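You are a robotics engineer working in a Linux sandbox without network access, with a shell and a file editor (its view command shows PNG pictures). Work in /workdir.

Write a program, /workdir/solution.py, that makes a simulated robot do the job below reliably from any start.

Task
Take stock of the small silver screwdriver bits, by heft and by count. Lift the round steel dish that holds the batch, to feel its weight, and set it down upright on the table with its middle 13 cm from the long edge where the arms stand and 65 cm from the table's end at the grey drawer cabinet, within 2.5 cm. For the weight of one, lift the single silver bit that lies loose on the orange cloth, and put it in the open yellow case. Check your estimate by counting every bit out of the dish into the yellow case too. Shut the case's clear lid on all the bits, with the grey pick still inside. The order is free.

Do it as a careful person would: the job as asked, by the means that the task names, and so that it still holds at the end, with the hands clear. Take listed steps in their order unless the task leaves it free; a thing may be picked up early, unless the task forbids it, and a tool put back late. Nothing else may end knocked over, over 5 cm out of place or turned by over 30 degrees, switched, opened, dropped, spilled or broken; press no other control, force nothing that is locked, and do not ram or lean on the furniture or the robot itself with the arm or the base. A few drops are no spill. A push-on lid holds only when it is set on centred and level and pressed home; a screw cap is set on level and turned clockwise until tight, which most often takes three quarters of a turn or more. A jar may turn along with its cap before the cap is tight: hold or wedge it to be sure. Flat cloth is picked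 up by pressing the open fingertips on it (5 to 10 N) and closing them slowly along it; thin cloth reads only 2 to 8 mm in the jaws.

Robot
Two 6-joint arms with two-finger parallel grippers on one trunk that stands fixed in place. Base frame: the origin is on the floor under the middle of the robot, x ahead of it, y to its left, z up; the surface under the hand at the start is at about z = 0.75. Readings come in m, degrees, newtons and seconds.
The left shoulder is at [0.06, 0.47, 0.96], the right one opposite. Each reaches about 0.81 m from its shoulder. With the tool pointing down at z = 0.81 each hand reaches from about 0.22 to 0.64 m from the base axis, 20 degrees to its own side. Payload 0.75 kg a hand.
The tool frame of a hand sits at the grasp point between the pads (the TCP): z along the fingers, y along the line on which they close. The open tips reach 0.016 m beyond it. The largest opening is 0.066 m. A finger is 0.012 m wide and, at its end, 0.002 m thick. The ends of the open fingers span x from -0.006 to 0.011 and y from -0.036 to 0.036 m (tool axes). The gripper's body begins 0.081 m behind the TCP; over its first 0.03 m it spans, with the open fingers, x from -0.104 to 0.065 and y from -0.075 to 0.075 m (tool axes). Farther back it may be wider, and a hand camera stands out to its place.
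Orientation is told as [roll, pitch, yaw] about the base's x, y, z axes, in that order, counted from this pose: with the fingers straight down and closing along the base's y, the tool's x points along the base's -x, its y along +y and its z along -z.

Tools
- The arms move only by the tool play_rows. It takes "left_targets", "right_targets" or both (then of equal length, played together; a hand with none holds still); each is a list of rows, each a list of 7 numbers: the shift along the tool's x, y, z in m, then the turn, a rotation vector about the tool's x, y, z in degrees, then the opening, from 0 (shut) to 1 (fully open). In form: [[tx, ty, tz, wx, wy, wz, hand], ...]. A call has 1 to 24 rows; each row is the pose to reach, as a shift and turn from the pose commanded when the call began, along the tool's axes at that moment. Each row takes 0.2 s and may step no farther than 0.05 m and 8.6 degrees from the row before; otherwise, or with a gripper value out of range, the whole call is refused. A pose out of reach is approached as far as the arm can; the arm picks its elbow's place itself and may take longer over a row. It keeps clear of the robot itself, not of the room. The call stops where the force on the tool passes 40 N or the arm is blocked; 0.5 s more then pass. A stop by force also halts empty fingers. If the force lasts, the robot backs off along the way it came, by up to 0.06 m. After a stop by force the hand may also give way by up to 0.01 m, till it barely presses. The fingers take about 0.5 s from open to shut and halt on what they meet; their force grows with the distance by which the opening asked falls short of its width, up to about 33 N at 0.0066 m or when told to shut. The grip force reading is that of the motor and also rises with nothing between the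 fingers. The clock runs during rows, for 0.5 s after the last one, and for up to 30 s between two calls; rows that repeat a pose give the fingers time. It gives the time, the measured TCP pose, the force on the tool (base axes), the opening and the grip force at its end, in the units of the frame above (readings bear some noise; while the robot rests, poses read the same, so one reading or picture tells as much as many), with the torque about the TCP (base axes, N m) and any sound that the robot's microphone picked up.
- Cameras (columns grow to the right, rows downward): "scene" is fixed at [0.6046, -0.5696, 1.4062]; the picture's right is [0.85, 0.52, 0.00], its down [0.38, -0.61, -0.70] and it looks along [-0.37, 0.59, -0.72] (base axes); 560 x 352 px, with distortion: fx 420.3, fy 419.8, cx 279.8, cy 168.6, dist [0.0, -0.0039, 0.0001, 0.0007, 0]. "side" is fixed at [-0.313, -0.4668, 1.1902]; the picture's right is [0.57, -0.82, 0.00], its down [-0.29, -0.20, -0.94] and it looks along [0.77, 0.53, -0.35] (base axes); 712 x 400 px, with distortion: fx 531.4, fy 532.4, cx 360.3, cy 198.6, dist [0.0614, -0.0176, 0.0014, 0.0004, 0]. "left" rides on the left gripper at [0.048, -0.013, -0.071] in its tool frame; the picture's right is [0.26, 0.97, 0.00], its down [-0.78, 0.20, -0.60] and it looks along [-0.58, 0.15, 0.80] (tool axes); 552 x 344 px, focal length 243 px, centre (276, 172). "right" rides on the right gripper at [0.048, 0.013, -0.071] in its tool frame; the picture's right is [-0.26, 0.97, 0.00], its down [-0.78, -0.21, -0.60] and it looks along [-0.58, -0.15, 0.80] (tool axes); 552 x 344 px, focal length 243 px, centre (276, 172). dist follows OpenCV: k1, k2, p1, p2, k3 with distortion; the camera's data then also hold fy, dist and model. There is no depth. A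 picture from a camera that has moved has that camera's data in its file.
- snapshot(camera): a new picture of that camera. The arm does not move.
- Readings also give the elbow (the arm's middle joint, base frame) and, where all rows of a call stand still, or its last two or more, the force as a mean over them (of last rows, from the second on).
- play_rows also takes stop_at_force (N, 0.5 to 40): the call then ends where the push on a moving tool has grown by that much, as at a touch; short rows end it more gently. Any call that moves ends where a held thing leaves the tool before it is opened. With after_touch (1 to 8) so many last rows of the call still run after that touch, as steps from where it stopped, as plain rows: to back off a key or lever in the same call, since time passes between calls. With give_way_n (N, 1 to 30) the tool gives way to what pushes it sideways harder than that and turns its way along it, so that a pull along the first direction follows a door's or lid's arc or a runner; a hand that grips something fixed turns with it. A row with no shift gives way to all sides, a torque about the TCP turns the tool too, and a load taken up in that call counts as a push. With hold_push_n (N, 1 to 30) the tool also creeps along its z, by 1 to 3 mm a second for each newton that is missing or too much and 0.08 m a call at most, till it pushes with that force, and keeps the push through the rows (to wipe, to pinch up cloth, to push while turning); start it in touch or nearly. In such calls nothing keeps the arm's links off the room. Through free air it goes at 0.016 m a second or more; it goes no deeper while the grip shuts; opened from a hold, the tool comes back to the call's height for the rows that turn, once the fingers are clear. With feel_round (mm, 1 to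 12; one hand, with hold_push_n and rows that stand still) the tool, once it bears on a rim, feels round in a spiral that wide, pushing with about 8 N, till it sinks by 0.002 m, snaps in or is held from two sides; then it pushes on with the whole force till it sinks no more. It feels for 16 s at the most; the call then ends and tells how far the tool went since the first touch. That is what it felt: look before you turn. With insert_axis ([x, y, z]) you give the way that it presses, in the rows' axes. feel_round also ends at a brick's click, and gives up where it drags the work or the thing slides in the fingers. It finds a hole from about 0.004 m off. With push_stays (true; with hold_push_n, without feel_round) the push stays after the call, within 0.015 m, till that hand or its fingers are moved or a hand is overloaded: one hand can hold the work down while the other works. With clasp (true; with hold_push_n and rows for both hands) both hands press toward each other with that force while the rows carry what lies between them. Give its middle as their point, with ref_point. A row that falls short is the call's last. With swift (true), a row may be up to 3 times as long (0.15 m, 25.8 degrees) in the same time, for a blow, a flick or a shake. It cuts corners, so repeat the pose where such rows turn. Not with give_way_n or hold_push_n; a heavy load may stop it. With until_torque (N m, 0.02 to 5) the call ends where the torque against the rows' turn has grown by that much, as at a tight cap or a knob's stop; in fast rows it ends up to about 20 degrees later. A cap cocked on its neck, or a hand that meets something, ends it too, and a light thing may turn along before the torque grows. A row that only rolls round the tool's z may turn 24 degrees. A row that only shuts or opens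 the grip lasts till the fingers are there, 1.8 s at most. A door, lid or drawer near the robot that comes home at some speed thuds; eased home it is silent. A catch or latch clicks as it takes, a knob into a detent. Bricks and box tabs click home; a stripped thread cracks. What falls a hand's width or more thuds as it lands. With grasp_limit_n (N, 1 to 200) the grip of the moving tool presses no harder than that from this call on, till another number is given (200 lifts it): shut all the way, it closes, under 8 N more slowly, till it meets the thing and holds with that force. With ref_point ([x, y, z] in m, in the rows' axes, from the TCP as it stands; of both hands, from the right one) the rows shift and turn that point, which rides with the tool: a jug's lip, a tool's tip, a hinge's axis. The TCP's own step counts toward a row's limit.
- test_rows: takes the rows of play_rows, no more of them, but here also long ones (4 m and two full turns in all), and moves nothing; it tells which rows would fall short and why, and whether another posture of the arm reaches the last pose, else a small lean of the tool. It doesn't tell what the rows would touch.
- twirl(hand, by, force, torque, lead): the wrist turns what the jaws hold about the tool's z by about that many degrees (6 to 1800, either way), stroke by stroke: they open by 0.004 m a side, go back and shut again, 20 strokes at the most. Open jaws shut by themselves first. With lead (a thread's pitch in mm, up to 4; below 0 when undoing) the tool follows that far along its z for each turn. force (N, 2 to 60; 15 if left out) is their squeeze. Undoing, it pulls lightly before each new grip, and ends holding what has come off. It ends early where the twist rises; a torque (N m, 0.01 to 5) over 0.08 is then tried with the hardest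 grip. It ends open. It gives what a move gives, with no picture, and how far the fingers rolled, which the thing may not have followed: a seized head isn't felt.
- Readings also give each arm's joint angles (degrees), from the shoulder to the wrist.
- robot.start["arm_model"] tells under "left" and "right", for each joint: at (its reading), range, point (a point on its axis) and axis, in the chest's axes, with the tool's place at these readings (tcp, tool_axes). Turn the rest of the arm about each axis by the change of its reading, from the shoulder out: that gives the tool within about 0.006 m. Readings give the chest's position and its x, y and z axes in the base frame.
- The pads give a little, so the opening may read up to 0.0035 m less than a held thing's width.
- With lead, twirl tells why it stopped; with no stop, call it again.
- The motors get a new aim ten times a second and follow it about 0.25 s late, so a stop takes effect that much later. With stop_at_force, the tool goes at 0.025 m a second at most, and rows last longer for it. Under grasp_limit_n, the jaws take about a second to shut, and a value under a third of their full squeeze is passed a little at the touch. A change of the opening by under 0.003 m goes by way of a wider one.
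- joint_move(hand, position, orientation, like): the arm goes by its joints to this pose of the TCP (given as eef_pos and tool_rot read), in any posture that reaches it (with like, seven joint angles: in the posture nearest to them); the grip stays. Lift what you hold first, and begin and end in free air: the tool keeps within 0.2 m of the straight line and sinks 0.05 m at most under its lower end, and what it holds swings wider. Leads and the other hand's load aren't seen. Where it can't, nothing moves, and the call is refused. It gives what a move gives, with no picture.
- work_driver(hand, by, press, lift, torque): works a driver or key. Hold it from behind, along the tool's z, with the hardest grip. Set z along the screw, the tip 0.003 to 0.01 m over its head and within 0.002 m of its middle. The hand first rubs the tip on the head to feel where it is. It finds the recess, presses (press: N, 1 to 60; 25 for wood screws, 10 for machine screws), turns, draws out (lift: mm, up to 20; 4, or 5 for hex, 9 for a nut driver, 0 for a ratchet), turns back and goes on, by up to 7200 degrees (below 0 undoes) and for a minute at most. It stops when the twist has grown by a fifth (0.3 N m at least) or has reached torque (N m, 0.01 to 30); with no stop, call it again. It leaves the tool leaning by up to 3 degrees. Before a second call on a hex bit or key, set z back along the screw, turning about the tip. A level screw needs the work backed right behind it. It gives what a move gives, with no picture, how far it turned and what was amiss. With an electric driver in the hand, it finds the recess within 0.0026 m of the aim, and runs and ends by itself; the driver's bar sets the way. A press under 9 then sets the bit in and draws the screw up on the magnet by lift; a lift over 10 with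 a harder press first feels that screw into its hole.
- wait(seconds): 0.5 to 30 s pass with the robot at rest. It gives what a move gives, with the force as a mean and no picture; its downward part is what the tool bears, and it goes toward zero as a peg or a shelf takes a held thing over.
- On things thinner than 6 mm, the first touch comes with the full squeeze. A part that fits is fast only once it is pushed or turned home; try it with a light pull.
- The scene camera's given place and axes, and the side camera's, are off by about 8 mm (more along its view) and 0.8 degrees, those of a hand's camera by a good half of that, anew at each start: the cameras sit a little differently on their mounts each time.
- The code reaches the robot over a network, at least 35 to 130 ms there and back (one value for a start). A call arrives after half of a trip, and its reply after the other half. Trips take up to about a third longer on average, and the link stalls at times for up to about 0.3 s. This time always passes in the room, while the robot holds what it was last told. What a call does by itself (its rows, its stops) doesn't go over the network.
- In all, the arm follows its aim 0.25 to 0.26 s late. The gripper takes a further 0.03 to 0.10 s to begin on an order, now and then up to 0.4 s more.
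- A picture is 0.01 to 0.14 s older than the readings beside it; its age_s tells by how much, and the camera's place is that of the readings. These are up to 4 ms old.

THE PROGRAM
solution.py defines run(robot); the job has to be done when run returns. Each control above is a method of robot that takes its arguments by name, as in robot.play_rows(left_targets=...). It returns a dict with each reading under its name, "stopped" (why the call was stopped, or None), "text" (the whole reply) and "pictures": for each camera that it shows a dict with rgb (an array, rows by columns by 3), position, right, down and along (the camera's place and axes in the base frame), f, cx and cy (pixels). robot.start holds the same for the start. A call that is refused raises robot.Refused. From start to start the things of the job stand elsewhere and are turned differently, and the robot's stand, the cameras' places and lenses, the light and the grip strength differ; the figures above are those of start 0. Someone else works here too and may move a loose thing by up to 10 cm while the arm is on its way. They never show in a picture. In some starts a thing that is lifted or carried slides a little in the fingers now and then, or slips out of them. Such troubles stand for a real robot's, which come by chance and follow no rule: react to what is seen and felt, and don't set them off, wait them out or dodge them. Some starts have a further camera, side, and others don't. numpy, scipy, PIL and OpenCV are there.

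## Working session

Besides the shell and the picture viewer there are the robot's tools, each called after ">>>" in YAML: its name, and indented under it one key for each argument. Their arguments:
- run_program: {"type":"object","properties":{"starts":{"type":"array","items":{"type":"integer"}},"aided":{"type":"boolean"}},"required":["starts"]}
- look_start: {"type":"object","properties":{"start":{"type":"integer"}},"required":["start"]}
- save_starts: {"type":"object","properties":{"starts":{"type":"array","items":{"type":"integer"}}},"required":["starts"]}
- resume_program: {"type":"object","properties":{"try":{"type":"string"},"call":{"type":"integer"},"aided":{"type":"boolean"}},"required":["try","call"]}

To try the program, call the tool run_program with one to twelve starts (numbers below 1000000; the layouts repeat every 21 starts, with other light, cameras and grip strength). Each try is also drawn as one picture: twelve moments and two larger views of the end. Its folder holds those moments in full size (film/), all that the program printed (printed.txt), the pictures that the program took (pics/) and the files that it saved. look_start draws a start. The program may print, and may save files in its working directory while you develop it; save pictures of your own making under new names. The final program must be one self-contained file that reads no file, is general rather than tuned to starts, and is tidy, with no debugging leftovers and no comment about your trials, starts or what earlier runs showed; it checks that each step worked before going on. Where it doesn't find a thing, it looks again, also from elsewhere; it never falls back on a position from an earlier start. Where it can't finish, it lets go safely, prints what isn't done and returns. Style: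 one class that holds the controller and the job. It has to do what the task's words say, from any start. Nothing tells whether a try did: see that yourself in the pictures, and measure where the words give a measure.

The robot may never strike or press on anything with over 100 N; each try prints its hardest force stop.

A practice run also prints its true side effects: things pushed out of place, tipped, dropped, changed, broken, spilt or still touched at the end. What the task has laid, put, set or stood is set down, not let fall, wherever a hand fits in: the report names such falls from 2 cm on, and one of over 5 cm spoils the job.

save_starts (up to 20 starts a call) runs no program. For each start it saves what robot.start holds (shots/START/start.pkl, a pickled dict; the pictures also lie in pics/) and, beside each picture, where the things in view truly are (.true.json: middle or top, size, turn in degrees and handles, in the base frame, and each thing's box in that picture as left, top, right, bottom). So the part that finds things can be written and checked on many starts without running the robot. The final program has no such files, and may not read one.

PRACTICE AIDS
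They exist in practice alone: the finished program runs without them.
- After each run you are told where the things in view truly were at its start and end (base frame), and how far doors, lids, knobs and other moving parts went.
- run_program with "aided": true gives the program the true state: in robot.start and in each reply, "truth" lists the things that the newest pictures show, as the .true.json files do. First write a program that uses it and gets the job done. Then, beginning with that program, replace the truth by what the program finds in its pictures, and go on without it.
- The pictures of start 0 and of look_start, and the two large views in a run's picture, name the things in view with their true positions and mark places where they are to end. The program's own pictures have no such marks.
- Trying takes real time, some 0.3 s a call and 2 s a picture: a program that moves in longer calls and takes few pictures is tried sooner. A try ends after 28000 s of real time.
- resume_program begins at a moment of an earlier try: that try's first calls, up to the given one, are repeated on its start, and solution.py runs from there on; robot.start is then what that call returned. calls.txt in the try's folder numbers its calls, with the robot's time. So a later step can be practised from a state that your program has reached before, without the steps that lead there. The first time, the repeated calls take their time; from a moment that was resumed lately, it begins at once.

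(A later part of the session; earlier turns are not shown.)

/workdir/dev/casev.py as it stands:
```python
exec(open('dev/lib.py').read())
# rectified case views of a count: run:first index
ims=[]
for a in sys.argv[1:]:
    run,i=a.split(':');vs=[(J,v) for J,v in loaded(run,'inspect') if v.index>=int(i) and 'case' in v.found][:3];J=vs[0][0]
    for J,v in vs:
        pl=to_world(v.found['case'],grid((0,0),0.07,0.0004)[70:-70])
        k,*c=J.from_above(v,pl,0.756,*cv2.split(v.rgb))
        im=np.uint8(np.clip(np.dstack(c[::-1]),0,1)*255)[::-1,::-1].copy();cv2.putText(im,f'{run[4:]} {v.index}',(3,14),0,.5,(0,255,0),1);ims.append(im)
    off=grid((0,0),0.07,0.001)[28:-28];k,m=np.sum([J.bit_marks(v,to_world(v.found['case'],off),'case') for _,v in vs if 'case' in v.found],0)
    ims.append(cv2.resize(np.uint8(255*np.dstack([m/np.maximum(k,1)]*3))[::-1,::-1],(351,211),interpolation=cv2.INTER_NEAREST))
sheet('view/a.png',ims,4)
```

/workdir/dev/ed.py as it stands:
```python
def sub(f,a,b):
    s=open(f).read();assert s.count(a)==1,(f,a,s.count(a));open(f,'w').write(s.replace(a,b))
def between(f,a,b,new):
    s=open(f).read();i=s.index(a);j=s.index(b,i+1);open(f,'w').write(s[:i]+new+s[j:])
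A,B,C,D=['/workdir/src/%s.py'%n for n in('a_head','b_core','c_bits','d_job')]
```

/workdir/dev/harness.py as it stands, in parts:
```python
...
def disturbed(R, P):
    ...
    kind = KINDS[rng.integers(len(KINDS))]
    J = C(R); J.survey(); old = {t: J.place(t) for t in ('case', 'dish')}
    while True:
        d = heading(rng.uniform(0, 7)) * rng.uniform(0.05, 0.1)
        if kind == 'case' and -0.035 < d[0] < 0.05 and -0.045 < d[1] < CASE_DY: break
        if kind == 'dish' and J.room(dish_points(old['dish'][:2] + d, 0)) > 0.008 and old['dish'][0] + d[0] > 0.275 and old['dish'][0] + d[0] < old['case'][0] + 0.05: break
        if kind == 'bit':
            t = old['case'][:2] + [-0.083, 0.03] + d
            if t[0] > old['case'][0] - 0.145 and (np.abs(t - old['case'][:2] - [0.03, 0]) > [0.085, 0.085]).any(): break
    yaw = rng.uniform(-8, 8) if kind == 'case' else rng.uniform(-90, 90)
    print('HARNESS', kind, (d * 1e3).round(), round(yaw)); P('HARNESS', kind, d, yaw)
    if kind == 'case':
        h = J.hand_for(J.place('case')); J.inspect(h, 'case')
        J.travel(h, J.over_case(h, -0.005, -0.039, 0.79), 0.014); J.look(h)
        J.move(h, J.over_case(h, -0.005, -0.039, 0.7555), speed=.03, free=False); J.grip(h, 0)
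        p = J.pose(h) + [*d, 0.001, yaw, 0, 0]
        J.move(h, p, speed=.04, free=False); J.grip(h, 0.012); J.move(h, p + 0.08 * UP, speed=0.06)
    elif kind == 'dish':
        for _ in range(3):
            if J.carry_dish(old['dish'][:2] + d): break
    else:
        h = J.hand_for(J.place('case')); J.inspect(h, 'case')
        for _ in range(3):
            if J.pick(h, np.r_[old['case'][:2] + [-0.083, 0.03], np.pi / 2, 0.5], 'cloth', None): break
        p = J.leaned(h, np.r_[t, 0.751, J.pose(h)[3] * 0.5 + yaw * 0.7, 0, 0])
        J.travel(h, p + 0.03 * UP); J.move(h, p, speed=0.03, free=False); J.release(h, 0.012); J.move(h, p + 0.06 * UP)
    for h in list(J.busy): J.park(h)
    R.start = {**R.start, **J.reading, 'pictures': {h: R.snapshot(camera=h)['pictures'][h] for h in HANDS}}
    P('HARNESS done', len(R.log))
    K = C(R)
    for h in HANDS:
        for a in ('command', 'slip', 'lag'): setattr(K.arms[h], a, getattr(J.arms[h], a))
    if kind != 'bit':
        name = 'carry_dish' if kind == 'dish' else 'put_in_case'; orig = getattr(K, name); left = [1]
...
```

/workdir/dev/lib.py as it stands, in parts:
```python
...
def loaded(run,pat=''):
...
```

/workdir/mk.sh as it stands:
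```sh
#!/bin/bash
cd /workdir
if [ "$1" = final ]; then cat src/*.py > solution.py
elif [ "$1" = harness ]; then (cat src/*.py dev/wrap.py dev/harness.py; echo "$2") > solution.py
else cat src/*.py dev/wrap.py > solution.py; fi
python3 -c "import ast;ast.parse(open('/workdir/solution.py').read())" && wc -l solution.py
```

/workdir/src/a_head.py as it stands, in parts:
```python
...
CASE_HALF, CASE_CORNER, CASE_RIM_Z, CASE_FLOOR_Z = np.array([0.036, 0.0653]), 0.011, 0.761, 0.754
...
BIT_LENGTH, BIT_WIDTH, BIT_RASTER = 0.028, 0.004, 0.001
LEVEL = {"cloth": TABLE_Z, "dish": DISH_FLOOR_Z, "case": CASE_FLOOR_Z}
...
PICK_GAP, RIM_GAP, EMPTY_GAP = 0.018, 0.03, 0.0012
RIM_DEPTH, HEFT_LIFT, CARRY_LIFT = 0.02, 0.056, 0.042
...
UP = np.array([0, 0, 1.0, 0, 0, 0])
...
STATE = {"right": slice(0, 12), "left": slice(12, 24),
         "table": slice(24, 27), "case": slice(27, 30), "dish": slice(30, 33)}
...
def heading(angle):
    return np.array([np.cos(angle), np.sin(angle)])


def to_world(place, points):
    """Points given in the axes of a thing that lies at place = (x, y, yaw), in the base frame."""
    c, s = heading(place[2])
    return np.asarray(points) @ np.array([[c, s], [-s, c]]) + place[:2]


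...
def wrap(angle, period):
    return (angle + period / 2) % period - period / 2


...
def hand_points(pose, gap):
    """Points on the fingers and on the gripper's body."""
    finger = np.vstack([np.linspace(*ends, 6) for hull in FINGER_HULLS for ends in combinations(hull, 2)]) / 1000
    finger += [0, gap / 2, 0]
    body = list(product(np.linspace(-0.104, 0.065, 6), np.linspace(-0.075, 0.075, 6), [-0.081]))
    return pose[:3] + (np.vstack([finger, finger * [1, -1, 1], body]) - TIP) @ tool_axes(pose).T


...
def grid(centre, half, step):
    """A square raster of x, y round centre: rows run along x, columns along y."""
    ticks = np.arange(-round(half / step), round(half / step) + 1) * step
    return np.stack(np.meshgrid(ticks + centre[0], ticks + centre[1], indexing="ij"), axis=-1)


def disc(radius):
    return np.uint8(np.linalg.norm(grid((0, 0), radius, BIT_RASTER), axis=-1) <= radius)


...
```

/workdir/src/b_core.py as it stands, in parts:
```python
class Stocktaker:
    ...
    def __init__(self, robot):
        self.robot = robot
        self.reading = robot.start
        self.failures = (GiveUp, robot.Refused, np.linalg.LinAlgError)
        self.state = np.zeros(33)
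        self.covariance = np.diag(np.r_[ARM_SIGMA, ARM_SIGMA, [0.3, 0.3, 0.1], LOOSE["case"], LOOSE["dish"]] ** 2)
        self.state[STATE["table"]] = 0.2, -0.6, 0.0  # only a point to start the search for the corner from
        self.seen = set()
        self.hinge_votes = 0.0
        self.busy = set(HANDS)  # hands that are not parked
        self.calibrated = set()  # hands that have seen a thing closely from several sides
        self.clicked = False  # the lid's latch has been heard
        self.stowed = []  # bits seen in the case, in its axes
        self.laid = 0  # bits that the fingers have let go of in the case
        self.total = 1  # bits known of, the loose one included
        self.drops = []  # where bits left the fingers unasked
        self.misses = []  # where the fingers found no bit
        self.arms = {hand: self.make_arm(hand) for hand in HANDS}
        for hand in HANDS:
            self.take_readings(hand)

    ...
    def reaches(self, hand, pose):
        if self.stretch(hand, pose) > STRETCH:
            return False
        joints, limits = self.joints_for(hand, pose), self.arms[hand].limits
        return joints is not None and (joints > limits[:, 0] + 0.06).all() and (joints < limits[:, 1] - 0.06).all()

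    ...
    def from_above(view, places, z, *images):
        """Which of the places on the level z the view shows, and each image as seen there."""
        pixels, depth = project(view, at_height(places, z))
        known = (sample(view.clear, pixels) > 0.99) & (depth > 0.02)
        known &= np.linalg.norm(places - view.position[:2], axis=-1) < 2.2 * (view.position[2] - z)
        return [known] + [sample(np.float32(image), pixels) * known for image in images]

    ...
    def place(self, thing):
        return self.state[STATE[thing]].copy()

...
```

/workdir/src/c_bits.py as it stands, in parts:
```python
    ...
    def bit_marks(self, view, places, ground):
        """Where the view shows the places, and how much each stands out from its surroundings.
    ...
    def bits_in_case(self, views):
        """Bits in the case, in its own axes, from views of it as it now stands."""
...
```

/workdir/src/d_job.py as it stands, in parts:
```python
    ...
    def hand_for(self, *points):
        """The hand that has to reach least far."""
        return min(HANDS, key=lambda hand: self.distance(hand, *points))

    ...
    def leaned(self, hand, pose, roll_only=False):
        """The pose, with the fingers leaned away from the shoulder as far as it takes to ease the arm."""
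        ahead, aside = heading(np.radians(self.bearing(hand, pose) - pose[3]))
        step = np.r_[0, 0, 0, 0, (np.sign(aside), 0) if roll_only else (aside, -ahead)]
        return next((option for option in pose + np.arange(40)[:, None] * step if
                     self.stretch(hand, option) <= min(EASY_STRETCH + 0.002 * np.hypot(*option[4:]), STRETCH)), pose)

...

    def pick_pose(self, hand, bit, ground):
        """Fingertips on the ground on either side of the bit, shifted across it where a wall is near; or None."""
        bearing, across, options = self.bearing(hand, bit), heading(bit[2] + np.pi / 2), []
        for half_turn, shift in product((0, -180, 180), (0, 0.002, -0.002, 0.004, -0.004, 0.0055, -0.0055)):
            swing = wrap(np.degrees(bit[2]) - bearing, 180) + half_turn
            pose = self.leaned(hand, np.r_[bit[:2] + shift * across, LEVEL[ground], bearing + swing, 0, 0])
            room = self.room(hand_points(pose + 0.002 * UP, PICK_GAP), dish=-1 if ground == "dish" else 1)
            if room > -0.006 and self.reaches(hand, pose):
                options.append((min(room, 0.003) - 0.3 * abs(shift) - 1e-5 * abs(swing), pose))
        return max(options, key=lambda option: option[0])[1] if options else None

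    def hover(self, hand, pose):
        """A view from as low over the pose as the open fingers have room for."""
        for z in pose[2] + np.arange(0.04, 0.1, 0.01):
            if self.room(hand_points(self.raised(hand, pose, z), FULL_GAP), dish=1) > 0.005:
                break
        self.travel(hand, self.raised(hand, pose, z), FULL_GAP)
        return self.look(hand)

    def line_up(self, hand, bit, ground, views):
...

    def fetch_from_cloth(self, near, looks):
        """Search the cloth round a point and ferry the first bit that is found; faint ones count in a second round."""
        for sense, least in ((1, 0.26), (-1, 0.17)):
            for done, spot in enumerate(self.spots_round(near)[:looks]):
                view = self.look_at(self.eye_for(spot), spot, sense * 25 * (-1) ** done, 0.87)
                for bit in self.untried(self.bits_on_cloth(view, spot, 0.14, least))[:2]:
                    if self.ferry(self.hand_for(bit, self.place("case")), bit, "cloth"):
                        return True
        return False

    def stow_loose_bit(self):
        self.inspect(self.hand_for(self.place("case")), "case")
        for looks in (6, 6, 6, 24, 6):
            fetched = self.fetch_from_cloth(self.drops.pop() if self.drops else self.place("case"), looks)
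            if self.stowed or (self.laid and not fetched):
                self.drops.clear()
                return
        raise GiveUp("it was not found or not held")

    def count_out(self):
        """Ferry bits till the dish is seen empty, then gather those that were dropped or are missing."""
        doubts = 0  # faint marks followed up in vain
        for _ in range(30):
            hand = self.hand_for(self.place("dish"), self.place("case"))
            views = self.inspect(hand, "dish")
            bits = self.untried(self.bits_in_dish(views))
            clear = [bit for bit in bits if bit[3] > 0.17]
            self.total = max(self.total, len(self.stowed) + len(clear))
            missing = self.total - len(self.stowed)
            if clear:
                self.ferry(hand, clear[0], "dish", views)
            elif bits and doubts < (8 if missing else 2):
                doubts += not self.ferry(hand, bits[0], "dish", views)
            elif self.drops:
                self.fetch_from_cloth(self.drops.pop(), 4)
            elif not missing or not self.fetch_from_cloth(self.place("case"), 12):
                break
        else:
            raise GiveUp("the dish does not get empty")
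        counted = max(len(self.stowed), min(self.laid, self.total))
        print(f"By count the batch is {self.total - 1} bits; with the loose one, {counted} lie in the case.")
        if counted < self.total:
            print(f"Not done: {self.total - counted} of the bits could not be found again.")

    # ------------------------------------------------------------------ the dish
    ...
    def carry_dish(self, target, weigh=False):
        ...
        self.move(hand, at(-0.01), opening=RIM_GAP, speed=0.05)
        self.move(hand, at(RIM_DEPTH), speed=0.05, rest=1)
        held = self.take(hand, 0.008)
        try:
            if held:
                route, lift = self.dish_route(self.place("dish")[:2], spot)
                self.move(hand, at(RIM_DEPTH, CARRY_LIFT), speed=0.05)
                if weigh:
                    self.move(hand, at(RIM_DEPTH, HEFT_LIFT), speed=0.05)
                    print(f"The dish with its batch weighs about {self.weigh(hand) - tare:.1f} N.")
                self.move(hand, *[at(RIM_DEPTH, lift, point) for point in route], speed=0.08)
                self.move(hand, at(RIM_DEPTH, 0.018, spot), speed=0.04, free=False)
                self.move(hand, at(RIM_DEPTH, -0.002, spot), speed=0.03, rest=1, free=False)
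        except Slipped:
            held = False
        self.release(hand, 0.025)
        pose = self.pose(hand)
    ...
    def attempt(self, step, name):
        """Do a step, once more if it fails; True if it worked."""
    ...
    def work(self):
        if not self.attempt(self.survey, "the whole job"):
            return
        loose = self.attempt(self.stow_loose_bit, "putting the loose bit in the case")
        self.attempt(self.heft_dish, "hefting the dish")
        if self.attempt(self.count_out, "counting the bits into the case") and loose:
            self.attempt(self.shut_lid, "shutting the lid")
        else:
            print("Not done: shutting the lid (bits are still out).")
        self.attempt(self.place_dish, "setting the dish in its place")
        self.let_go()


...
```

View /workdir/view/a.png

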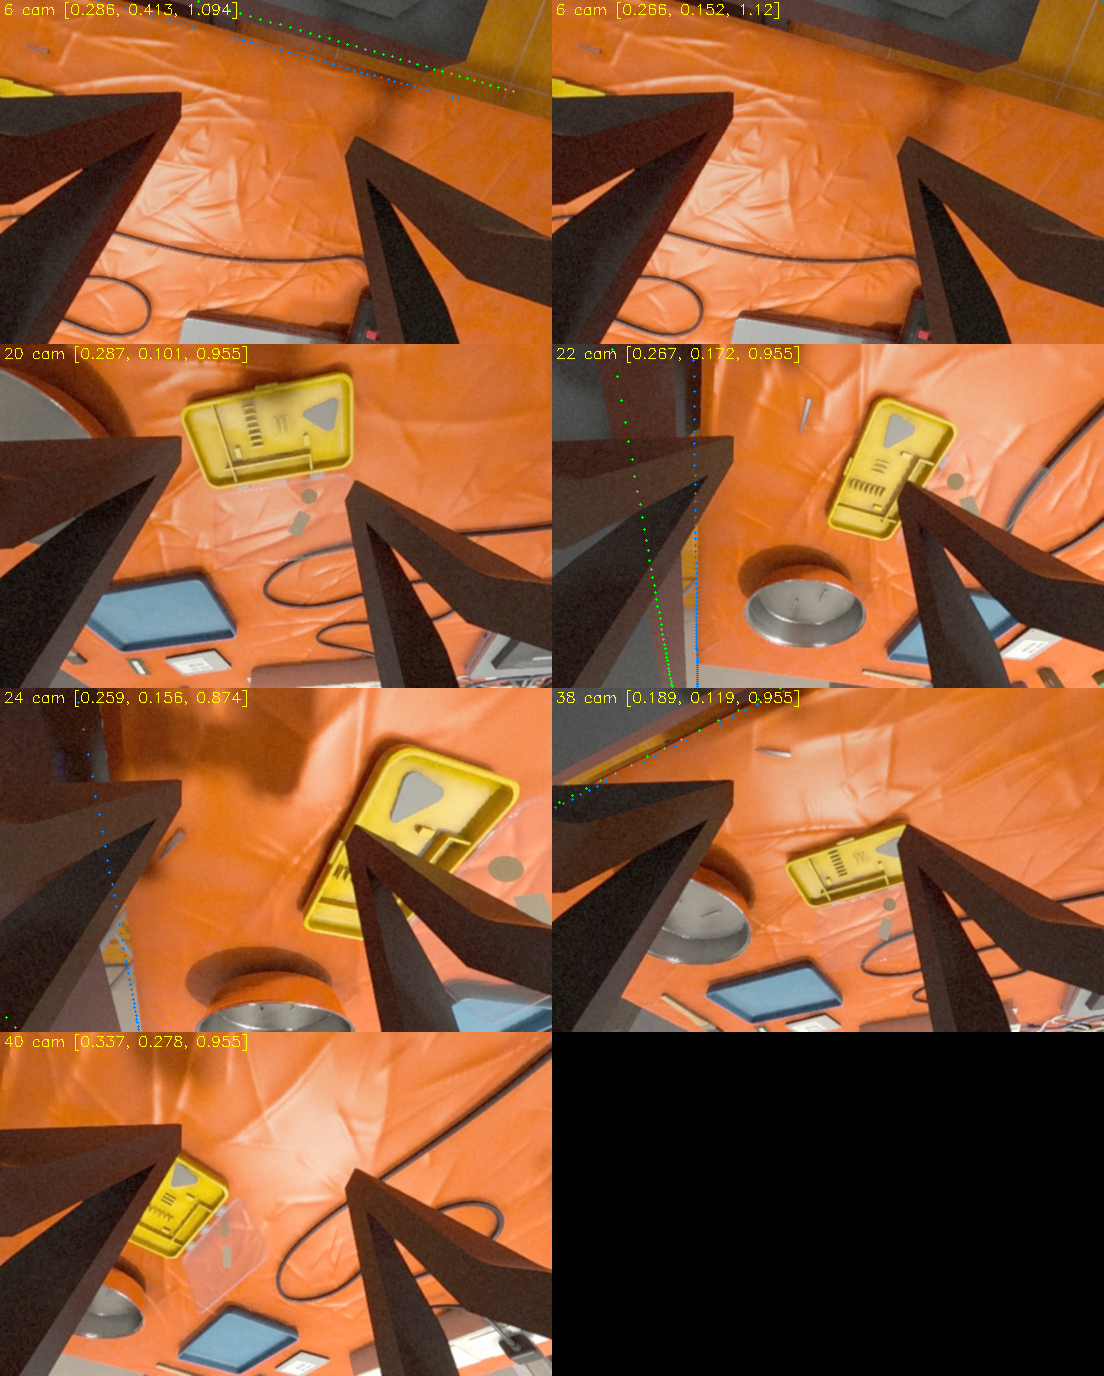

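```bash
cd /workdir; cat > /tmp/e.py <<'E'
exec(open('dev/ed.py').read())
between(D,"    def pick_pose","    def hover",'''    def pick_pose(self, hand, bit, ground):
        """Fingertips on the ground on either side of the bit, or None.

        Near a wall they shift across the bit; where that is not enough, they lean along it and stand askew to it."""
        bearing, across, options = self.bearing(hand, bit), heading(bit[2] + np.pi / 2), []
        for skew, pitch in product((0, 20, -20, 40, -40), (0, 15, -15, 30, -30)):
            for half_turn, shift in product((0, -180, 180), PICK_SHIFTS[abs(skew)]):
                swing = wrap(np.degrees(bit[2]) + skew - bearing, 180) + half_turn
                pose = self.leaned(hand, np.r_[bit[:2] + shift * across, LEVEL[ground], bearing + swing, 0, pitch])
                pose += UP * (LEVEL[ground] - hand_points(pose, PICK_GAP)[:, 2].min())
                room = self.room(hand_points(pose + 0.002 * UP, PICK_GAP), dish=-1 if ground == "dish" else 1)
                awkward = 0.3 * abs(shift) + 1e-5 * (abs(swing) + 10 * abs(skew) + 6 * abs(pitch))
                if room > -0.006 and self.reaches(hand, pose):
                    options.append((min(room, 0.003) - awkward, pose))
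            if any(score > 0.001 for score, _ in options):
                break
        return max(options, key=lambda option: option[0])[1] if options else None

''')
sub(A,"RIM_DEPTH, HEFT_LIFT","PICK_SHIFTS = {0: (0, 0.002, -0.002, 0.004, -0.004, 0.0055, -0.0055), 20: (0, 0.003, -0.003), 40: (0,)}  # by skew\nRIM_DEPTH, HEFT_LIFT")
E
python3 /tmp/e.py; cat > dev/feas.py <<'E'
exec(open('dev/lib.py').read())
J,v=next(loaded('017_start57','#38#'));J.state[:24]=0
for cx,cy in ((0.349,0.09),(0.349,0.04),(0.349,-0.06)):
    J.state[STATE['case']]=cx,cy,0;J.state[STATE['dish']]=cx-0.019,cy-0.19,0
    for x,dy in ((0.2,0.03),(0.21,-0.02),(0.21,0.08),(0.22,-0.02),(0.235,0.09),(0.295,0.0),(0.305,0.03)):
        out=[];t=time.time()
        for a in range(0,180,22):
            b=np.array([x,cy+dy,np.radians(a),0.4]);h=J.hand_for(b,J.place('case'));p=J.pick_pose(h,b,'cloth')
            if p is None: out.append('   --%s--     '%('o' if J.pick_pose('left' if h=='right' else 'right',b,'cloth') is not None else '-'))
            else: out.append('%3d/%3d/%3d %2d'%(wrap(p[3]-a,180),p[4],p[5],min(99,1e3*J.room(hand_points(p+0.002*UP,PICK_GAP),1))))
        print(cy,'%.3f %5.2f'%(x,dy),h[0],'|'.join(out),'%.1fs'%((time.time()-t)/9))
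E
python3 dev/feas.py
```

```text
0.09 0.200  0.03 l   0/  0/ 15  9|  0/  0/-30  8|-20/  0/-30  7|-40/  0/-30  7|   --o--     | 40/  0/-30  6| 20/  0/ 30  3|  0/  0/ 30  4|  0/  0/ 15  8 0.4s
0.09 0.210 -0.02 l   0/  0/  0  3|  0/  0/ 15  5|  0/  0/-30  4|-20/  0/-30  2|-40/  0/-30  0| 40/  0/-15  2| 20/  0/ 15  2|  0/  0/ 15  3|  0/  0/  0  2 0.3s
0.09 0.210  0.08 l   0/  0/  0  3|  0/  0/ 15  5|  0/  0/-30  4|-20/  0/-30  2|-40/  0/-30  0| 40/  0/ 30 11| 20/  0/ 30 13|  0/  0/ 15  3|  0/  0/  0  2 0.3s
0.09 0.220 -0.02 l   0/  0/  0 13|  0/  0/  0  3|  0/  0/-30 11|-20/  0/-30  9|-40/  0/-30  6| 40/  0/ 15  9| 20/  0/ 15 10|  0/  0/ 15 12|  0/  0/  0 12 0.3s
0.09 0.235  0.09 l   0/  0/  0 14|  0/  0/  0 14|  0/  0/  0  4|  0/  0/ 15  3|-20/  0/ 15  3|  0/  0/ 15  3|  0/  0/  0  2|  0/  0/  0 14|  0/  0/  0 14 0.2s
0.09 0.295  0.00 l   0/  0/  0  8|  0/  0/  0  5|  0/  0/  0  3|  0/  0/  0  3|  0/  0/  0  3|  0/  0/  0  3|  0/  0/  0  4|  0/  0/  0  5|  0/  0/  0  8 0.1s
0.09 0.305  0.03 l   0/  0/  0  3|-20/  0/  0  3|  0/  0/  0  2|  0/  0/  0  3|  0/  0/  0  2|  0/  0/  0  3|  0/  0/  0  2|  0/  0/  0  2|  0/  0/  0  2 0.4s
0.04 0.200  0.03 l   0/  0/ 15  9|  0/  0/-30  8|-20/  0/-30  7|-40/  0/-30  7|   -----     | 40/  0/-30  6| 20/  0/ 30  3|  0/  0/ 30  4|  0/  0/ 15  8 0.4s
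0.04 0.210 -0.02 l   0/  0/  0  3|  0/  0/ 15  5|  0/  0/-30  4|-20/  0/-30  2|-40/  0/-30  0| 40/  0/-15  2| 20/  0/ 15  2|  0/  0/ 15  3|  0/  0/  0  2 0.2s
0.04 0.210  0.08 l   0/  0/  0  3|  0/  0/ 15  5|  0/  0/-30  4|-20/  0/-30  2|-40/  0/-30  0| 39/  0/ 30 11| 19/  0/ 30 13|  0/  0/ 15  3|  0/  0/  0  2 0.2s
0.04 0.220 -0.02 l   0/  0/  0 13|  0/  0/  0  3|  0/  0/-30 11|-20/  0/-30  9|-40/  0/-30  6| 40/  0/ 15  9| 20/  0/ 15 10|  0/  0/ 15 12|  0/  0/  0 12 0.2s
0.04 0.235  0.09 l   0/  0/  0 14|  0/  0/  0 14|  0/  0/  0  4|  0/  0/ 15  3|-20/  0/ 15  3|  0/  0/ 15  3|  0/  0/  0  2|  0/  0/  0 14|  0/  0/  0 14 0.2s
0.04 0.295  0.00 l   0/  0/  0  8|  0/  0/  0  5|  0/  0/  0  3|  0/  0/  0  3|  0/  0/  0  3|  0/  0/  0  3|  0/  0/  0  4|  0/  0/  0  5|  0/  0/  0  8 0.1s
0.04 0.305  0.03 l   0/  0/  0  3|-20/  0/  0  3|  0/  0/  0  2|  0/  0/  0  2|  0/  0/  0  2|  0/  0/  0  3|  0/  0/  0  2|  0/  0/  0  2|  0/  0/  0  2 0.4s
-0.06 0.200  0.03 r   0/  0/ 15  9|  0/  0/ 30  6|-20/  0/ 30  6|-40/  0/ 30  4|   -----     | 40/  0/-30  6| 20/  0/-30  7|  0/  0/-30  7|  0/  0/ 15  8 0.3s
-0.06 0.210 -0.02 r   0/  0/  0  3|  0/  0/ 15  5|-20/  0/ 15  3|-20/  0/-30  2|-40/  0/-30  0| 40/  0/-15  2|  0/  0/-30  3|  0/  0/-15  3|  0/  0/  0  2 0.2s
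-0.06 0.210  0.08 r   0/  0/  0  3|  0/  0/ 15  5|-20/  0/ 15  3|-20/ -3/-23  2|-40/ -3/-22  1| 40/  0/-15  2|  0/  0/-30  3|  0/  0/-15  3|  0/  0/  0  2 0.2s
-0.06 0.220 -0.02 r   0/  0/  0 13|  0/  0/  0  3|  0/  0/ 30  9|-20/  0/ 30  8|-40/  0/ 30  6| 20/  0/-30  6|  0/  0/-30  6|  0/  0/ 15 12|  0/  0/  0 12 0.2s
-0.06 0.235  0.09 r   0/  0/  0 14|  0/  0/  0 14|  0/  0/  0  4|  0/  0/ 11  2|-20/  0/ 11  4|  0/  0/-30  4|  0/  0/  0  2|  0/  0/  0  5|  0/  0/  0 14 0.1s
-0.06 0.295  0.00 r   0/  0/  0  8|  0/  0/  0  5|  0/  0/  0  4|  0/  0/  0  4|  0/  0/  0  3|  0/  0/  0  3|  0/  0/  0  3|  0/  0/  0  5|  0/  0/  0  8 0.0s
-0.06 0.305  0.03 r   0/  0/  0  3|  0/  0/  0  2|  0/  0/  0  2|  0/  0/  0  3|  0/  0/  0  2|  0/  0/  0  2|  0/  0/  0  2| 20/  0/  0  2|  0/  0/  0  2 0.2s
```

```bash
cd /workdir; cat > /tmp/e.py <<'E'
exec(open('dev/ed.py').read())
sub(B,"        self.total = 1  # bits known of, the loose one included\n","        self.loose = 0  # 1 once the loose bit is in the case\n        self.batch = 0  # bits known to belong to the dish\n")
sub(D,"                self.drops.clear()\n","                self.loose, self.drops = 1, []\n")
sub(D,'''            self.total = max(self.total, len(self.stowed) + len(clear))
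            missing = self.total - len(self.stowed)
''','''            counted = len(self.stowed) - self.loose
            self.batch = max(self.batch, counted + len(clear))
            missing = self.batch - counted
''')
sub(D,'''        counted = max(len(self.stowed), min(self.laid, self.total))
        print(f"By count the batch is {self.total - 1} bits; with the loose one, {counted} lie in the case.")
        if counted < self.total:
            print(f"Not done: {self.total - counted} of the bits could not be found again.")
''','''        print(f"By count the batch is {self.batch} bits; {len(self.stowed)} bits in all are seen in the case.")
        if max(len(self.stowed), self.laid) < self.batch + self.loose:
            print(f"Not done: {missing} of the bits could not be found again.")
''')
sub(D,'''        loose = self.attempt(self.stow_loose_bit''','''        self.attempt(self.stow_loose_bit''')
sub(D,'''into the case") and loose:''','''into the case") and self.loose:''')
H='dev/harness.py'
sub(H,"            if t[0] > old['case'][0] - 0.145 and (np.abs(t - old['case'][:2] - [0.03, 0]) > [0.085, 0.085]).any(): break","            if BIT_X[0] < t[0] < BIT_X[1] and J.room(np.array([[*t, 0.75]]), 1) > 0.016: break")
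sub(H,"        p = J.leaned(h, np.r_[t, 0.751, J.pose(h)[3] * 0.5 + yaw * 0.7, 0, 0])\n","        p = J.pick_pose(h, np.r_[t, np.radians(90 + yaw), 0.5], 'cloth') + 0.002 * UP; print('put', t.round(3), p[3:].round())\n")
E
python3 /tmp/e.py; ./mk.sh; awk 'length>120{print FILENAME": "FNR": "length}' src/*.py
```

```text
1321 solution.py
```

>>> run_program:
  starts: [57]

```text
start 57: the program ran to its end; ended at 449 s after 246 calls; force stops 0; side effects: none; picture: runs/018_start57/film.png
truly, at the start (base frame, m): steel parts dish middle [0.33, -0.1, 0.771], turned -90.0 degrees; driver bit middle [0.266, 0.12, 0.752], turned -90.0 degrees; yellow bit case middle [0.349, 0.09, 0.756], turned -90.0 degrees; driver bit middle [0.346, -0.085, 0.766], turned -90.0 degrees; driver bit middle [0.316, -0.115, 0.766], turned -90.0 degrees; bit case lid middle [0.415, 0.09, 0.786], turned to 125.3 degrees (shut 0.0, open 180.0); plastic opening pick middle [0.343, 0.131, 0.755], turned -90.0 degrees; hair dryer cord middle [0.576, 0.258, 0.756]; blue parts tray middle [0.57, -0.12, 0.759], turned -87.0 degrees
truly, at the end (base frame, m): steel parts dish middle [0.321, 0.25, 0.771], turned -88.0 degrees; driver bit middle [0.341, 0.06, 0.756], turned 17.0 degrees; yellow bit case middle [0.348, 0.087, 0.756], turned -90.0 degrees; driver bit middle [0.339, 0.04, 0.756], turned 0.0 degrees; driver bit middle [0.336, 0.14, 0.757], turned 158.0 degrees; bit case lid middle [0.349, 0.087, 0.766], turned to 0.0 degrees (shut 0.0, open 180.0); plastic opening pick middle [0.342, 0.129, 0.755], turned -90.0 degrees; hair dryer cord middle [0.576, 0.258, 0.756]; dusting brush middle [0.594, -0.319, 0.754], turned -6.0 degrees
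truly, parts that move: bit case lid turns from 0 (shut) to 180 (open) degrees: 125.3 at the start, 0 to 125.3 on the way, 0 at the end; dryer heat switch slides from 0 (shut) to 9 (open) mm: -0 at the start, -0 to -0 on the way, -0 at the end; socket box switch turns from -12 (shut) to 12 (open) degrees: 12 at the start, 12 to 12 on the way, 12 at the end; silver laptop lid turns from 0 (shut) to 130 (open) degrees: -0 at the start, -0 to -0 on the way, -0 at the end; dryer power switch slides from 0 (shut) to 9 (open) mm: -0 at the start, -0 to -0 on the way, -0 at the end
One bit weighs 0.9 N; the joints tell no finer than about 1 N.
The dish with its batch weighs about 2.9 N.
slipped at 88 count_out/ferry/put_in_case/travel
By count the batch is 2 bits; 2 bits in all are seen in the case.
Not done: 1 of the bits could not be found again.
```

```bash
cd /workdir; sed -n 20,135p runs/018_start57/out.txt | grep -E "pick|TAKE|put_in|SLIP|BITS" | sed -E 's/\.0,/,/g; s/stow_loose_bit/loose/; s/fetch_from_cloth/ffc/; s/ T \[\]//; s/loose.ffc.ferry.//' | cut -c1-150 | sed -n 3,48p; python3 dev/casev.py 018_start57:88 018_start57:60 018_start57:105
```

```text
23 pick/line_up/hover/travel l t 39.7 to [265, 118, 790.0] [-90, 0, 0.0] err [0.6, -0.1, -0.4] gap 0.066 Fz 4.7  
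24 pick/line_up/hover l LOOK  case [348.9, 83.6] -0.7 
   BITS pick/line_up [(265, 117, 90, 0.29)]
25 pick/weigh l t 42.3 to [265.6, 117.8, 801.6] [-90, 0, 0.0] err [-0.8, 1.3, -0.4] gap 0.066 Fz -10.1  
26 pick/weigh l t 44.3 to [265.6, 117.8, 789.6] [-90, 0, 0.0] err [0.5, -2, 1.0] gap 0.066 Fz 5.6  
28 pick/touch_down l t 46.8 to [265, 117, 759.0] [-90, 0, 0.0] err [-0.5, 0.5, 0.1] gap 0.0179 Fz 5.3  
29 pick/touch_down l t 48.1 to [265, 117, 748.0] [-90, 0, 0.0] err [-0.5, 0.8, 1.3] gap 0.0177 Fz 10.5  
30 pick/touch_down l t 49.1 to [265, 117, 745.0] [-90, 0, 0.0] err [-0.2, 0.8, 4.3] gap 0.0174 Fz 15.1  
31 pick/touch_down l t 50.4 to [265, 117, 759.3] [-90, 0, 0.0] err [0.7, 0.4, -0.2] gap 0.0179 Fz -6.8  
32 pick/touch_down l t 51.7 to [265, 117, 753.3] [-90, 0, 0.0] err [-0, 0.3, 0.1] gap 0.0179 Fz 5.3  
33 pick/touch_down l t 52.8 to [265, 117, 749.3] [-90, 0, 0.0] err [-0.6, 1.4, 0.2] gap 0.0177 Fz 6.9  
   TAKE True 0.0031
35 pick l t 55.5 to [265, 117, 803.0] [-90, 0, 0.0] err [-0.9, 0.5, -0.3] gap 0.0031 Fz -8.9 HOLD top 0.803 
36 pick/weigh l t 57.2 to [264.1, 117.5, 814.7] [-90, -0, -0.0] err [-0.4, 0.1, -0.0] gap 0.0031 Fz -9.8 HOLD top 0.815 
37 pick/weigh l t 59.2 to [264.1, 117.5, 802.7] [-90, -0, -0.0] err [0.4, -1.9, -0.3] gap 0.0031 Fz 3.5 HOLD top 0.803 
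38 put_in_case/travel l t 63.2 to [337.1, 55.7, 786.0] [-1, 0, 0.0] err [-0.7, 1.4, -1.1] gap 0.0031 Fz 2.7 HOLD top 0.802 
39 put_in_case l LOOK  case [347.9, 84.5] -0.6 
40 put_in_case l t 64.8 to [336.1, 56.7, 767.0] [-1, 0, 0.0] err [1.3, -0.4, 1.1] gap 0.0031 Fz 4.2 HOLD top 0.767 
41 put_in_case l t 66.0 to [336.1, 56.7, 757.0] [-1, 0, 0.0] err [0.5, -0.3, 1.0] gap 0.0031 Fz 5.1 HOLD top 0.757 
43 put_in_case l t 69.3 to [336.1, 56.7, 803.0] [-1, 0, 0.0] err [-0.3, 1.2, -4.1] gap 0.0062 Fz -8.0  
   BITS [(-10, -28, 15, 0.51)]
   TAKE True 0.0036
   BITS count_out [(304.8, 235.5, 90, 0.3), (332.8, 265.5, 90, 0.28)]
77 count_out/ferry/pick/line_up/hover/travel l t 127.7 to [304.8, 235.5, 804.5] [-90, 0, 0.0] err [1.5, 1.2, -0.9] gap 0.066 Fz 2.7  
78 count_out/ferry/pick/line_up/hover l LOOK  case [348.4, 81.0] -0.4 dish [318.8, 246.8] 
   BITS count_out/ferry/pick/line_up [(332.8, 266.8, 90, 0.24), (304.8, 234.8, 90, 0.22)]
80 count_out/ferry/pick/touch_down l t 131.2 to [304.8, 234.8, 773.5] [-90, 0, 0.0] err [-0.2, -1.5, 1.8] gap 0.0181 Fz 6.6  
81 count_out/ferry/pick/touch_down l t 132.5 to [304.8, 234.8, 762.5] [-90, 0, 0.0] err [-0.1, -0.6, 1.9] gap 0.0181 Fz 13.3  
82 count_out/ferry/pick/touch_down l t 133.5 to [304.8, 234.8, 774.4] [-90, 0, 0.0] err [-0.5, 3.9, -2.4] gap 0.0181 Fz -9.3  
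83 count_out/ferry/pick/touch_down l t 134.6 to [304.8, 234.8, 768.4] [-90, 0, 0.0] err [0.2, -1.3, 0.6] gap 0.0181 Fz 4.9  
84 count_out/ferry/pick/touch_down l t 135.6 to [304.8, 234.8, 764.4] [-90, 0, 0.0] err [1.1, -0.7, 1.1] gap 0.0181 Fz 5.8  
85 count_out/ferry/pick/touch_down l t 136.5 to [304.8, 234.8, 763.4] [-90, 0, 0.0] err [0.9, -0.9, 1.2] gap 0.0181 Fz 8.5  
   TAKE True 0.0031
87 count_out/ferry/pick l t 139.0 to [304.8, 234.8, 803.0] [-90, 0, 0.0] err [-0.4, 0.5, -0.8] gap 0.0031 Fz -10.2 HOLD top 0.803 
   SLIPPED 88 stopped in row 16 (left hand): the held thing left the tool; the commanded pose is now the measured one None
   BITS count_out/ferry [(-10, -27, 15, 0.51)]
   BITS count_out [(333.5, 264.8, 98, 0.31)]
101 count_out/ferry/pick/line_up/hover/travel l t 165.1 to [333.5, 264.8, 804.5] [-82, 0, 0.0] err [-0.5, -1, -1.5] gap 0.066 Fz 4.1  
102 count_out/ferry/pick/line_up/hover l LOOK  dish [319.6, 246.6] 
   BITS count_out/ferry/pick/line_up [(333.6, 265.6, 90, 0.24)]
104 count_out/ferry/pick/touch_down l t 168.4 to [333.6, 265.6, 773.5] [-90, 0, 0.0] err [1.2, 0.1, 0.6] gap 0.018 Fz 5.2  
105 count_out/ferry/pick/touch_down l t 169.8 to [333.6, 265.6, 762.5] [-90, 0, 0.0] err [0, -1, 2.2] gap 0.018 Fz 11.9  
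106 count_out/ferry/pick/touch_down l t 170.8 to [333.6, 265.6, 774.7] [-90, 0, 0.0] err [-4.7, 0.9, -4.2] gap 0.018 Fz -8.8  
107 count_out/ferry/pick/touch_down l t 171.9 to [333.6, 265.6, 768.7] [-90, 0, 0.0] err [1.8, -1.5, 2.0] gap 0.018 Fz 4.2  
108 count_out/ferry/pick/touch_down l t 173.1 to [333.6, 265.6, 764.7] [-90, 0, 0.0] err [2.5, -0.1, 1.6] gap 0.018 Fz 6.5  
109 count_out/ferry/pick/touch_down l t 174.0 to [333.6, 265.6, 763.7] [-90, 0, 0.0] err [0.9, -1, 1.3] gap 0.0178 Fz 6.5  
```

View /workdir/view/a.png

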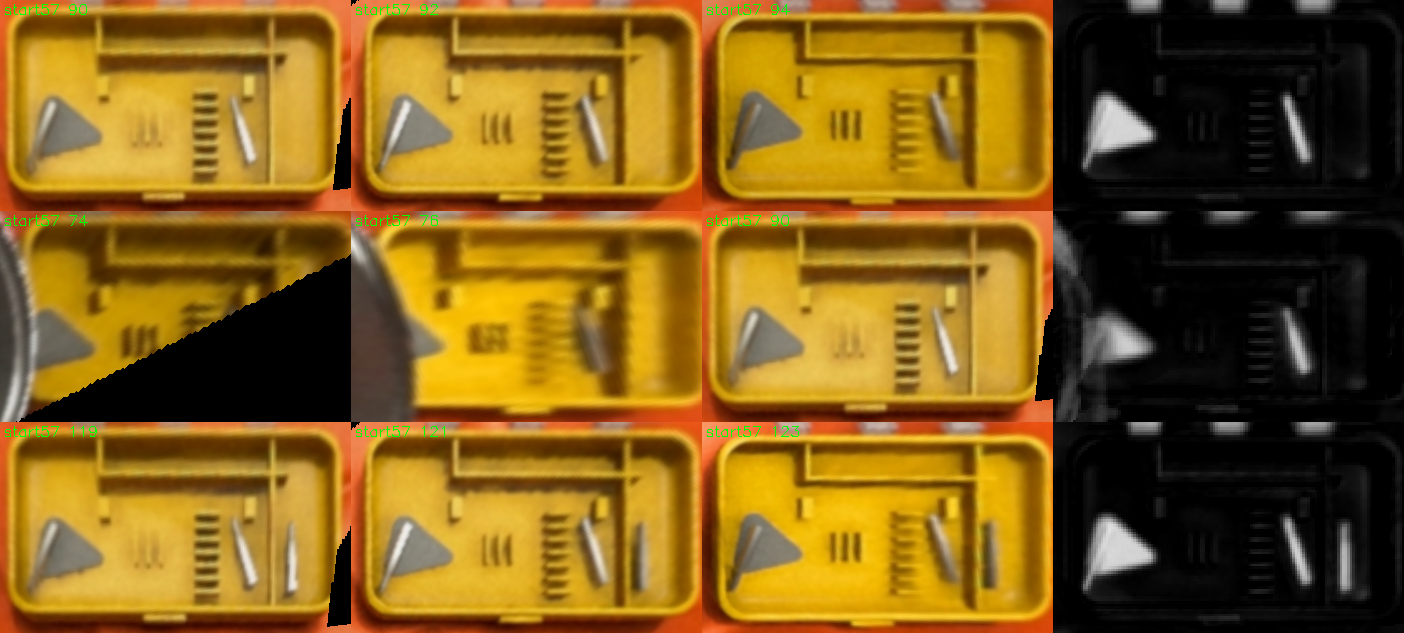

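```bash
cd /workdir; cat dev/casec.py; cat > /tmp/e.py <<'E'
exec(open('dev/ed.py').read())
between(C,"    def bits_in_case","    def bits_on_cloth",'''    def bits_in_case(self, views):
        """Bits in the case, in its own axes, from views of it as it now stands. On the grey pick only a gleam tells."""
        offsets = grid((0, 0), 0.085, BIT_RASTER)
        rasters = [(view, to_world(view.found["case"], offsets)) for view in views]
        known, marks = np.sum([self.bit_marks(view, places, "case") for view, places in rasters], 0)
        inside = (np.abs(offsets) < CASE_HALF - 0.002).all(-1)
        marks = inside * marks / np.maximum(known, 1)
        core = cv2.erode(np.uint8(marks > 0.35), disc(0.007))
        if core.any():
            blues = [self.from_above(view, places, CASE_FLOOR_Z + 0.003, view.rgb[..., 2])[1] for view, places in rasters]
            gleam = np.max([blue / max(np.median(blue[core > 0]), 0.2) for blue in blues], 0)
            marks *= np.where(cv2.dilate(core, disc(0.01)), np.clip(3 * (gleam - 1.1), 0, 1), 1)
        return bars(offsets, marks, inside, 0.25, crowded=True)

''')
E
python3 /tmp/e.py; cat > dev/casep.py <<'E'
exec(open('dev/lib.py').read())
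# all case counts of runs: strongest bar near the pick, and count
import re
for run in sorted(r[5:] for a in sys.argv[1:] for r in glob.glob('runs/'+a)):
    try: vs=[(J,v) for J,v in loaded(run,'ferry/inspect') if 'case' in v.found]
    except Exception as e: continue
    out=[]
    for k in range(0,len(vs)-2,3):
        J=vs[k][0];ob=bars
        bars=lambda p,m,a,l,crowded=False: ob(p,m,a,0.05,crowded)
        b=J.bits_in_case([v for _,v in vs[k:k+3]]);bars=ob
        out.append('%d:%.2f'%(sum(x[3]>0.25 for x in b),max([x[3] for x in b if x[1]>0.02]+[0])))
    print(run,*out,end=' | ',flush=True)
E
time python3 dev/casep.py '018_*' '017_*' '016_*' '015_*' '013_*'
```

```text
exec(open('dev/lib.py').read())
import itertools
for run in sys.argv[1:]:
    L=[(J,v) for J,v in loaded(run,'inspect/look_at#') if 'case' in v.found]
    groups=[];
    for J,v in L:
        if groups and groups[-1][-1].tag==v.tag and v.index-groups[-1][-1].index<=3 and len(groups[-1])<3: groups[-1].append(v)
        else: groups.append([v])
    old=bars
    def low(p,m,a,l,crowded=False): return old(p,m,a,0.1,crowded)
    globals()['bars']=low
    for g in groups:
        if len(g)==3 and g[0].tag.endswith(('ferry/inspect/look_at','shut_lid/inspect/look_at','loose_bit/inspect/look_at')): print(run,g[0].index,[(round(b[0]*1e3),round(b[1]*1e3),round(np.degrees(b[2])),round(float(b[3]),2)) for b in J.bits_in_case(g)])
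    globals()['bars']=old
013_start40 1:0.05 2:0.00 3:0.00 | 013_start41 1:0.05 2:0.00 3:0.00 | 013_start42 1:0.06 2:0.06 3:0.00 | 013_start43 1:0.10 2:0.09 3:0.08 | 013_start44 1:0.05 2:0.00 3:0.00 | 013_start45 1:0.05 2:0.00 3:0.00 | 013_start46 0:0.07 1:0.08 2:0.08 3:0.08 | 013_start47 1:0.08 2:0.08 3:0.07 | 013_start48 1:0.06 2:0.08 3:0.08 | 013_start49 1:0.07 2:0.07 3:0.08 | 013_start50 1:0.07 2:0.08 3:0.08 | 013_start51 1:0.06 2:0.00 3:0.00 | 015_start0 1:0.05 2:0.06 3:0.00 | 015_start1 1:0.00 2:0.00 3:0.00 | 015_start13 1:0.00 2:0.00 3:0.00 | 015_start14 1:0.06 2:0.05 3:0.06 | 015_start2 1:0.05 2:0.05 3:0.06 | 015_start3 1:0.06 2:0.07 3:0.00 | 015_start4 1:0.00 2:0.05 3:0.00 | 015_start8 1:0.00 2:0.06 3:0.00 | 016_start0 1:0.06 2:0.06 3:0.00 | 016_start1 | 016_start14 1:0.06 2:0.06 3:0.00 | 016_start2 | 016_start4 0:0.00 1:0.00 2:0.00 3:0.00 | 016_start8 1:0.00 2:0.00 3:0.00 | 017_start52 1:0.10 2:0.09 3:0.00 | 017_start53 1:0.00 2:0.06 3:0.06 | 017_start54 1:0.00 2:0.05 3:0.00 | 017_start55 1:0.00 2:0.00 3:0.00 | 017_start56 1:0.05 2:0.05 3:0.00 | 017_start57 0:0.06 1:0.00 2:0.00 | 017_start58 1:0.00 2:0.06 3:0.00 | 017_start59 1:0.05 2:0.05 3:0.00 | 017_start60 1:0.07 2:0.06 3:0.08 | 017_start61 1:0.05 2:0.06 3:0.00 | 017_start62 1:0.06 2:0.08 3:0.08 | 017_start63 1:0.06 2:0.00 3:0.00 | 018_start57 1:0.05 2:0.34 3:0.34 2:0.10 | 
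real	0m31.056s
user	0m28.453s
sys	0m1.346s
```

```bash
cd /workdir; cat > /tmp/e.py <<'E'
exec(open('dev/ed.py').read())
sub(C,'''            blues = [self.from_above(view, places, CASE_FLOOR_Z + 0.003, view.rgb[..., 2])[1] for view, places in rasters]
''','''            blues = [self.from_above(view, places, CASE_FLOOR_Z + 0.003, view.rgb[..., 2])[1]
                     for view, places in rasters]
''')
sub(C,'"""Bits in the case, in its own axes, from views of it as it now stands. On the grey pick only a gleam tells."""','"""Bits in the case, in its own axes, from views of it as it stands. On the grey pick only a gleam tells."""')
sub(D,'''into the case") and self.loose:''','''into the case"):''')
sub(D,'print("Not done: shutting the lid (bits are still out).")','print("Not done: shutting the lid (bits may still be in the dish).")')
E
python3 /tmp/e.py; ./mk.sh harness "KINDS, SALT, CASE_DY, BIT_X = ('bit',), 3, 0.02, (0.203, 0.228)"; awk 'length>120{print FILENAME": "FNR": "length}' src/*.py
```

```text
1372 solution.py
```

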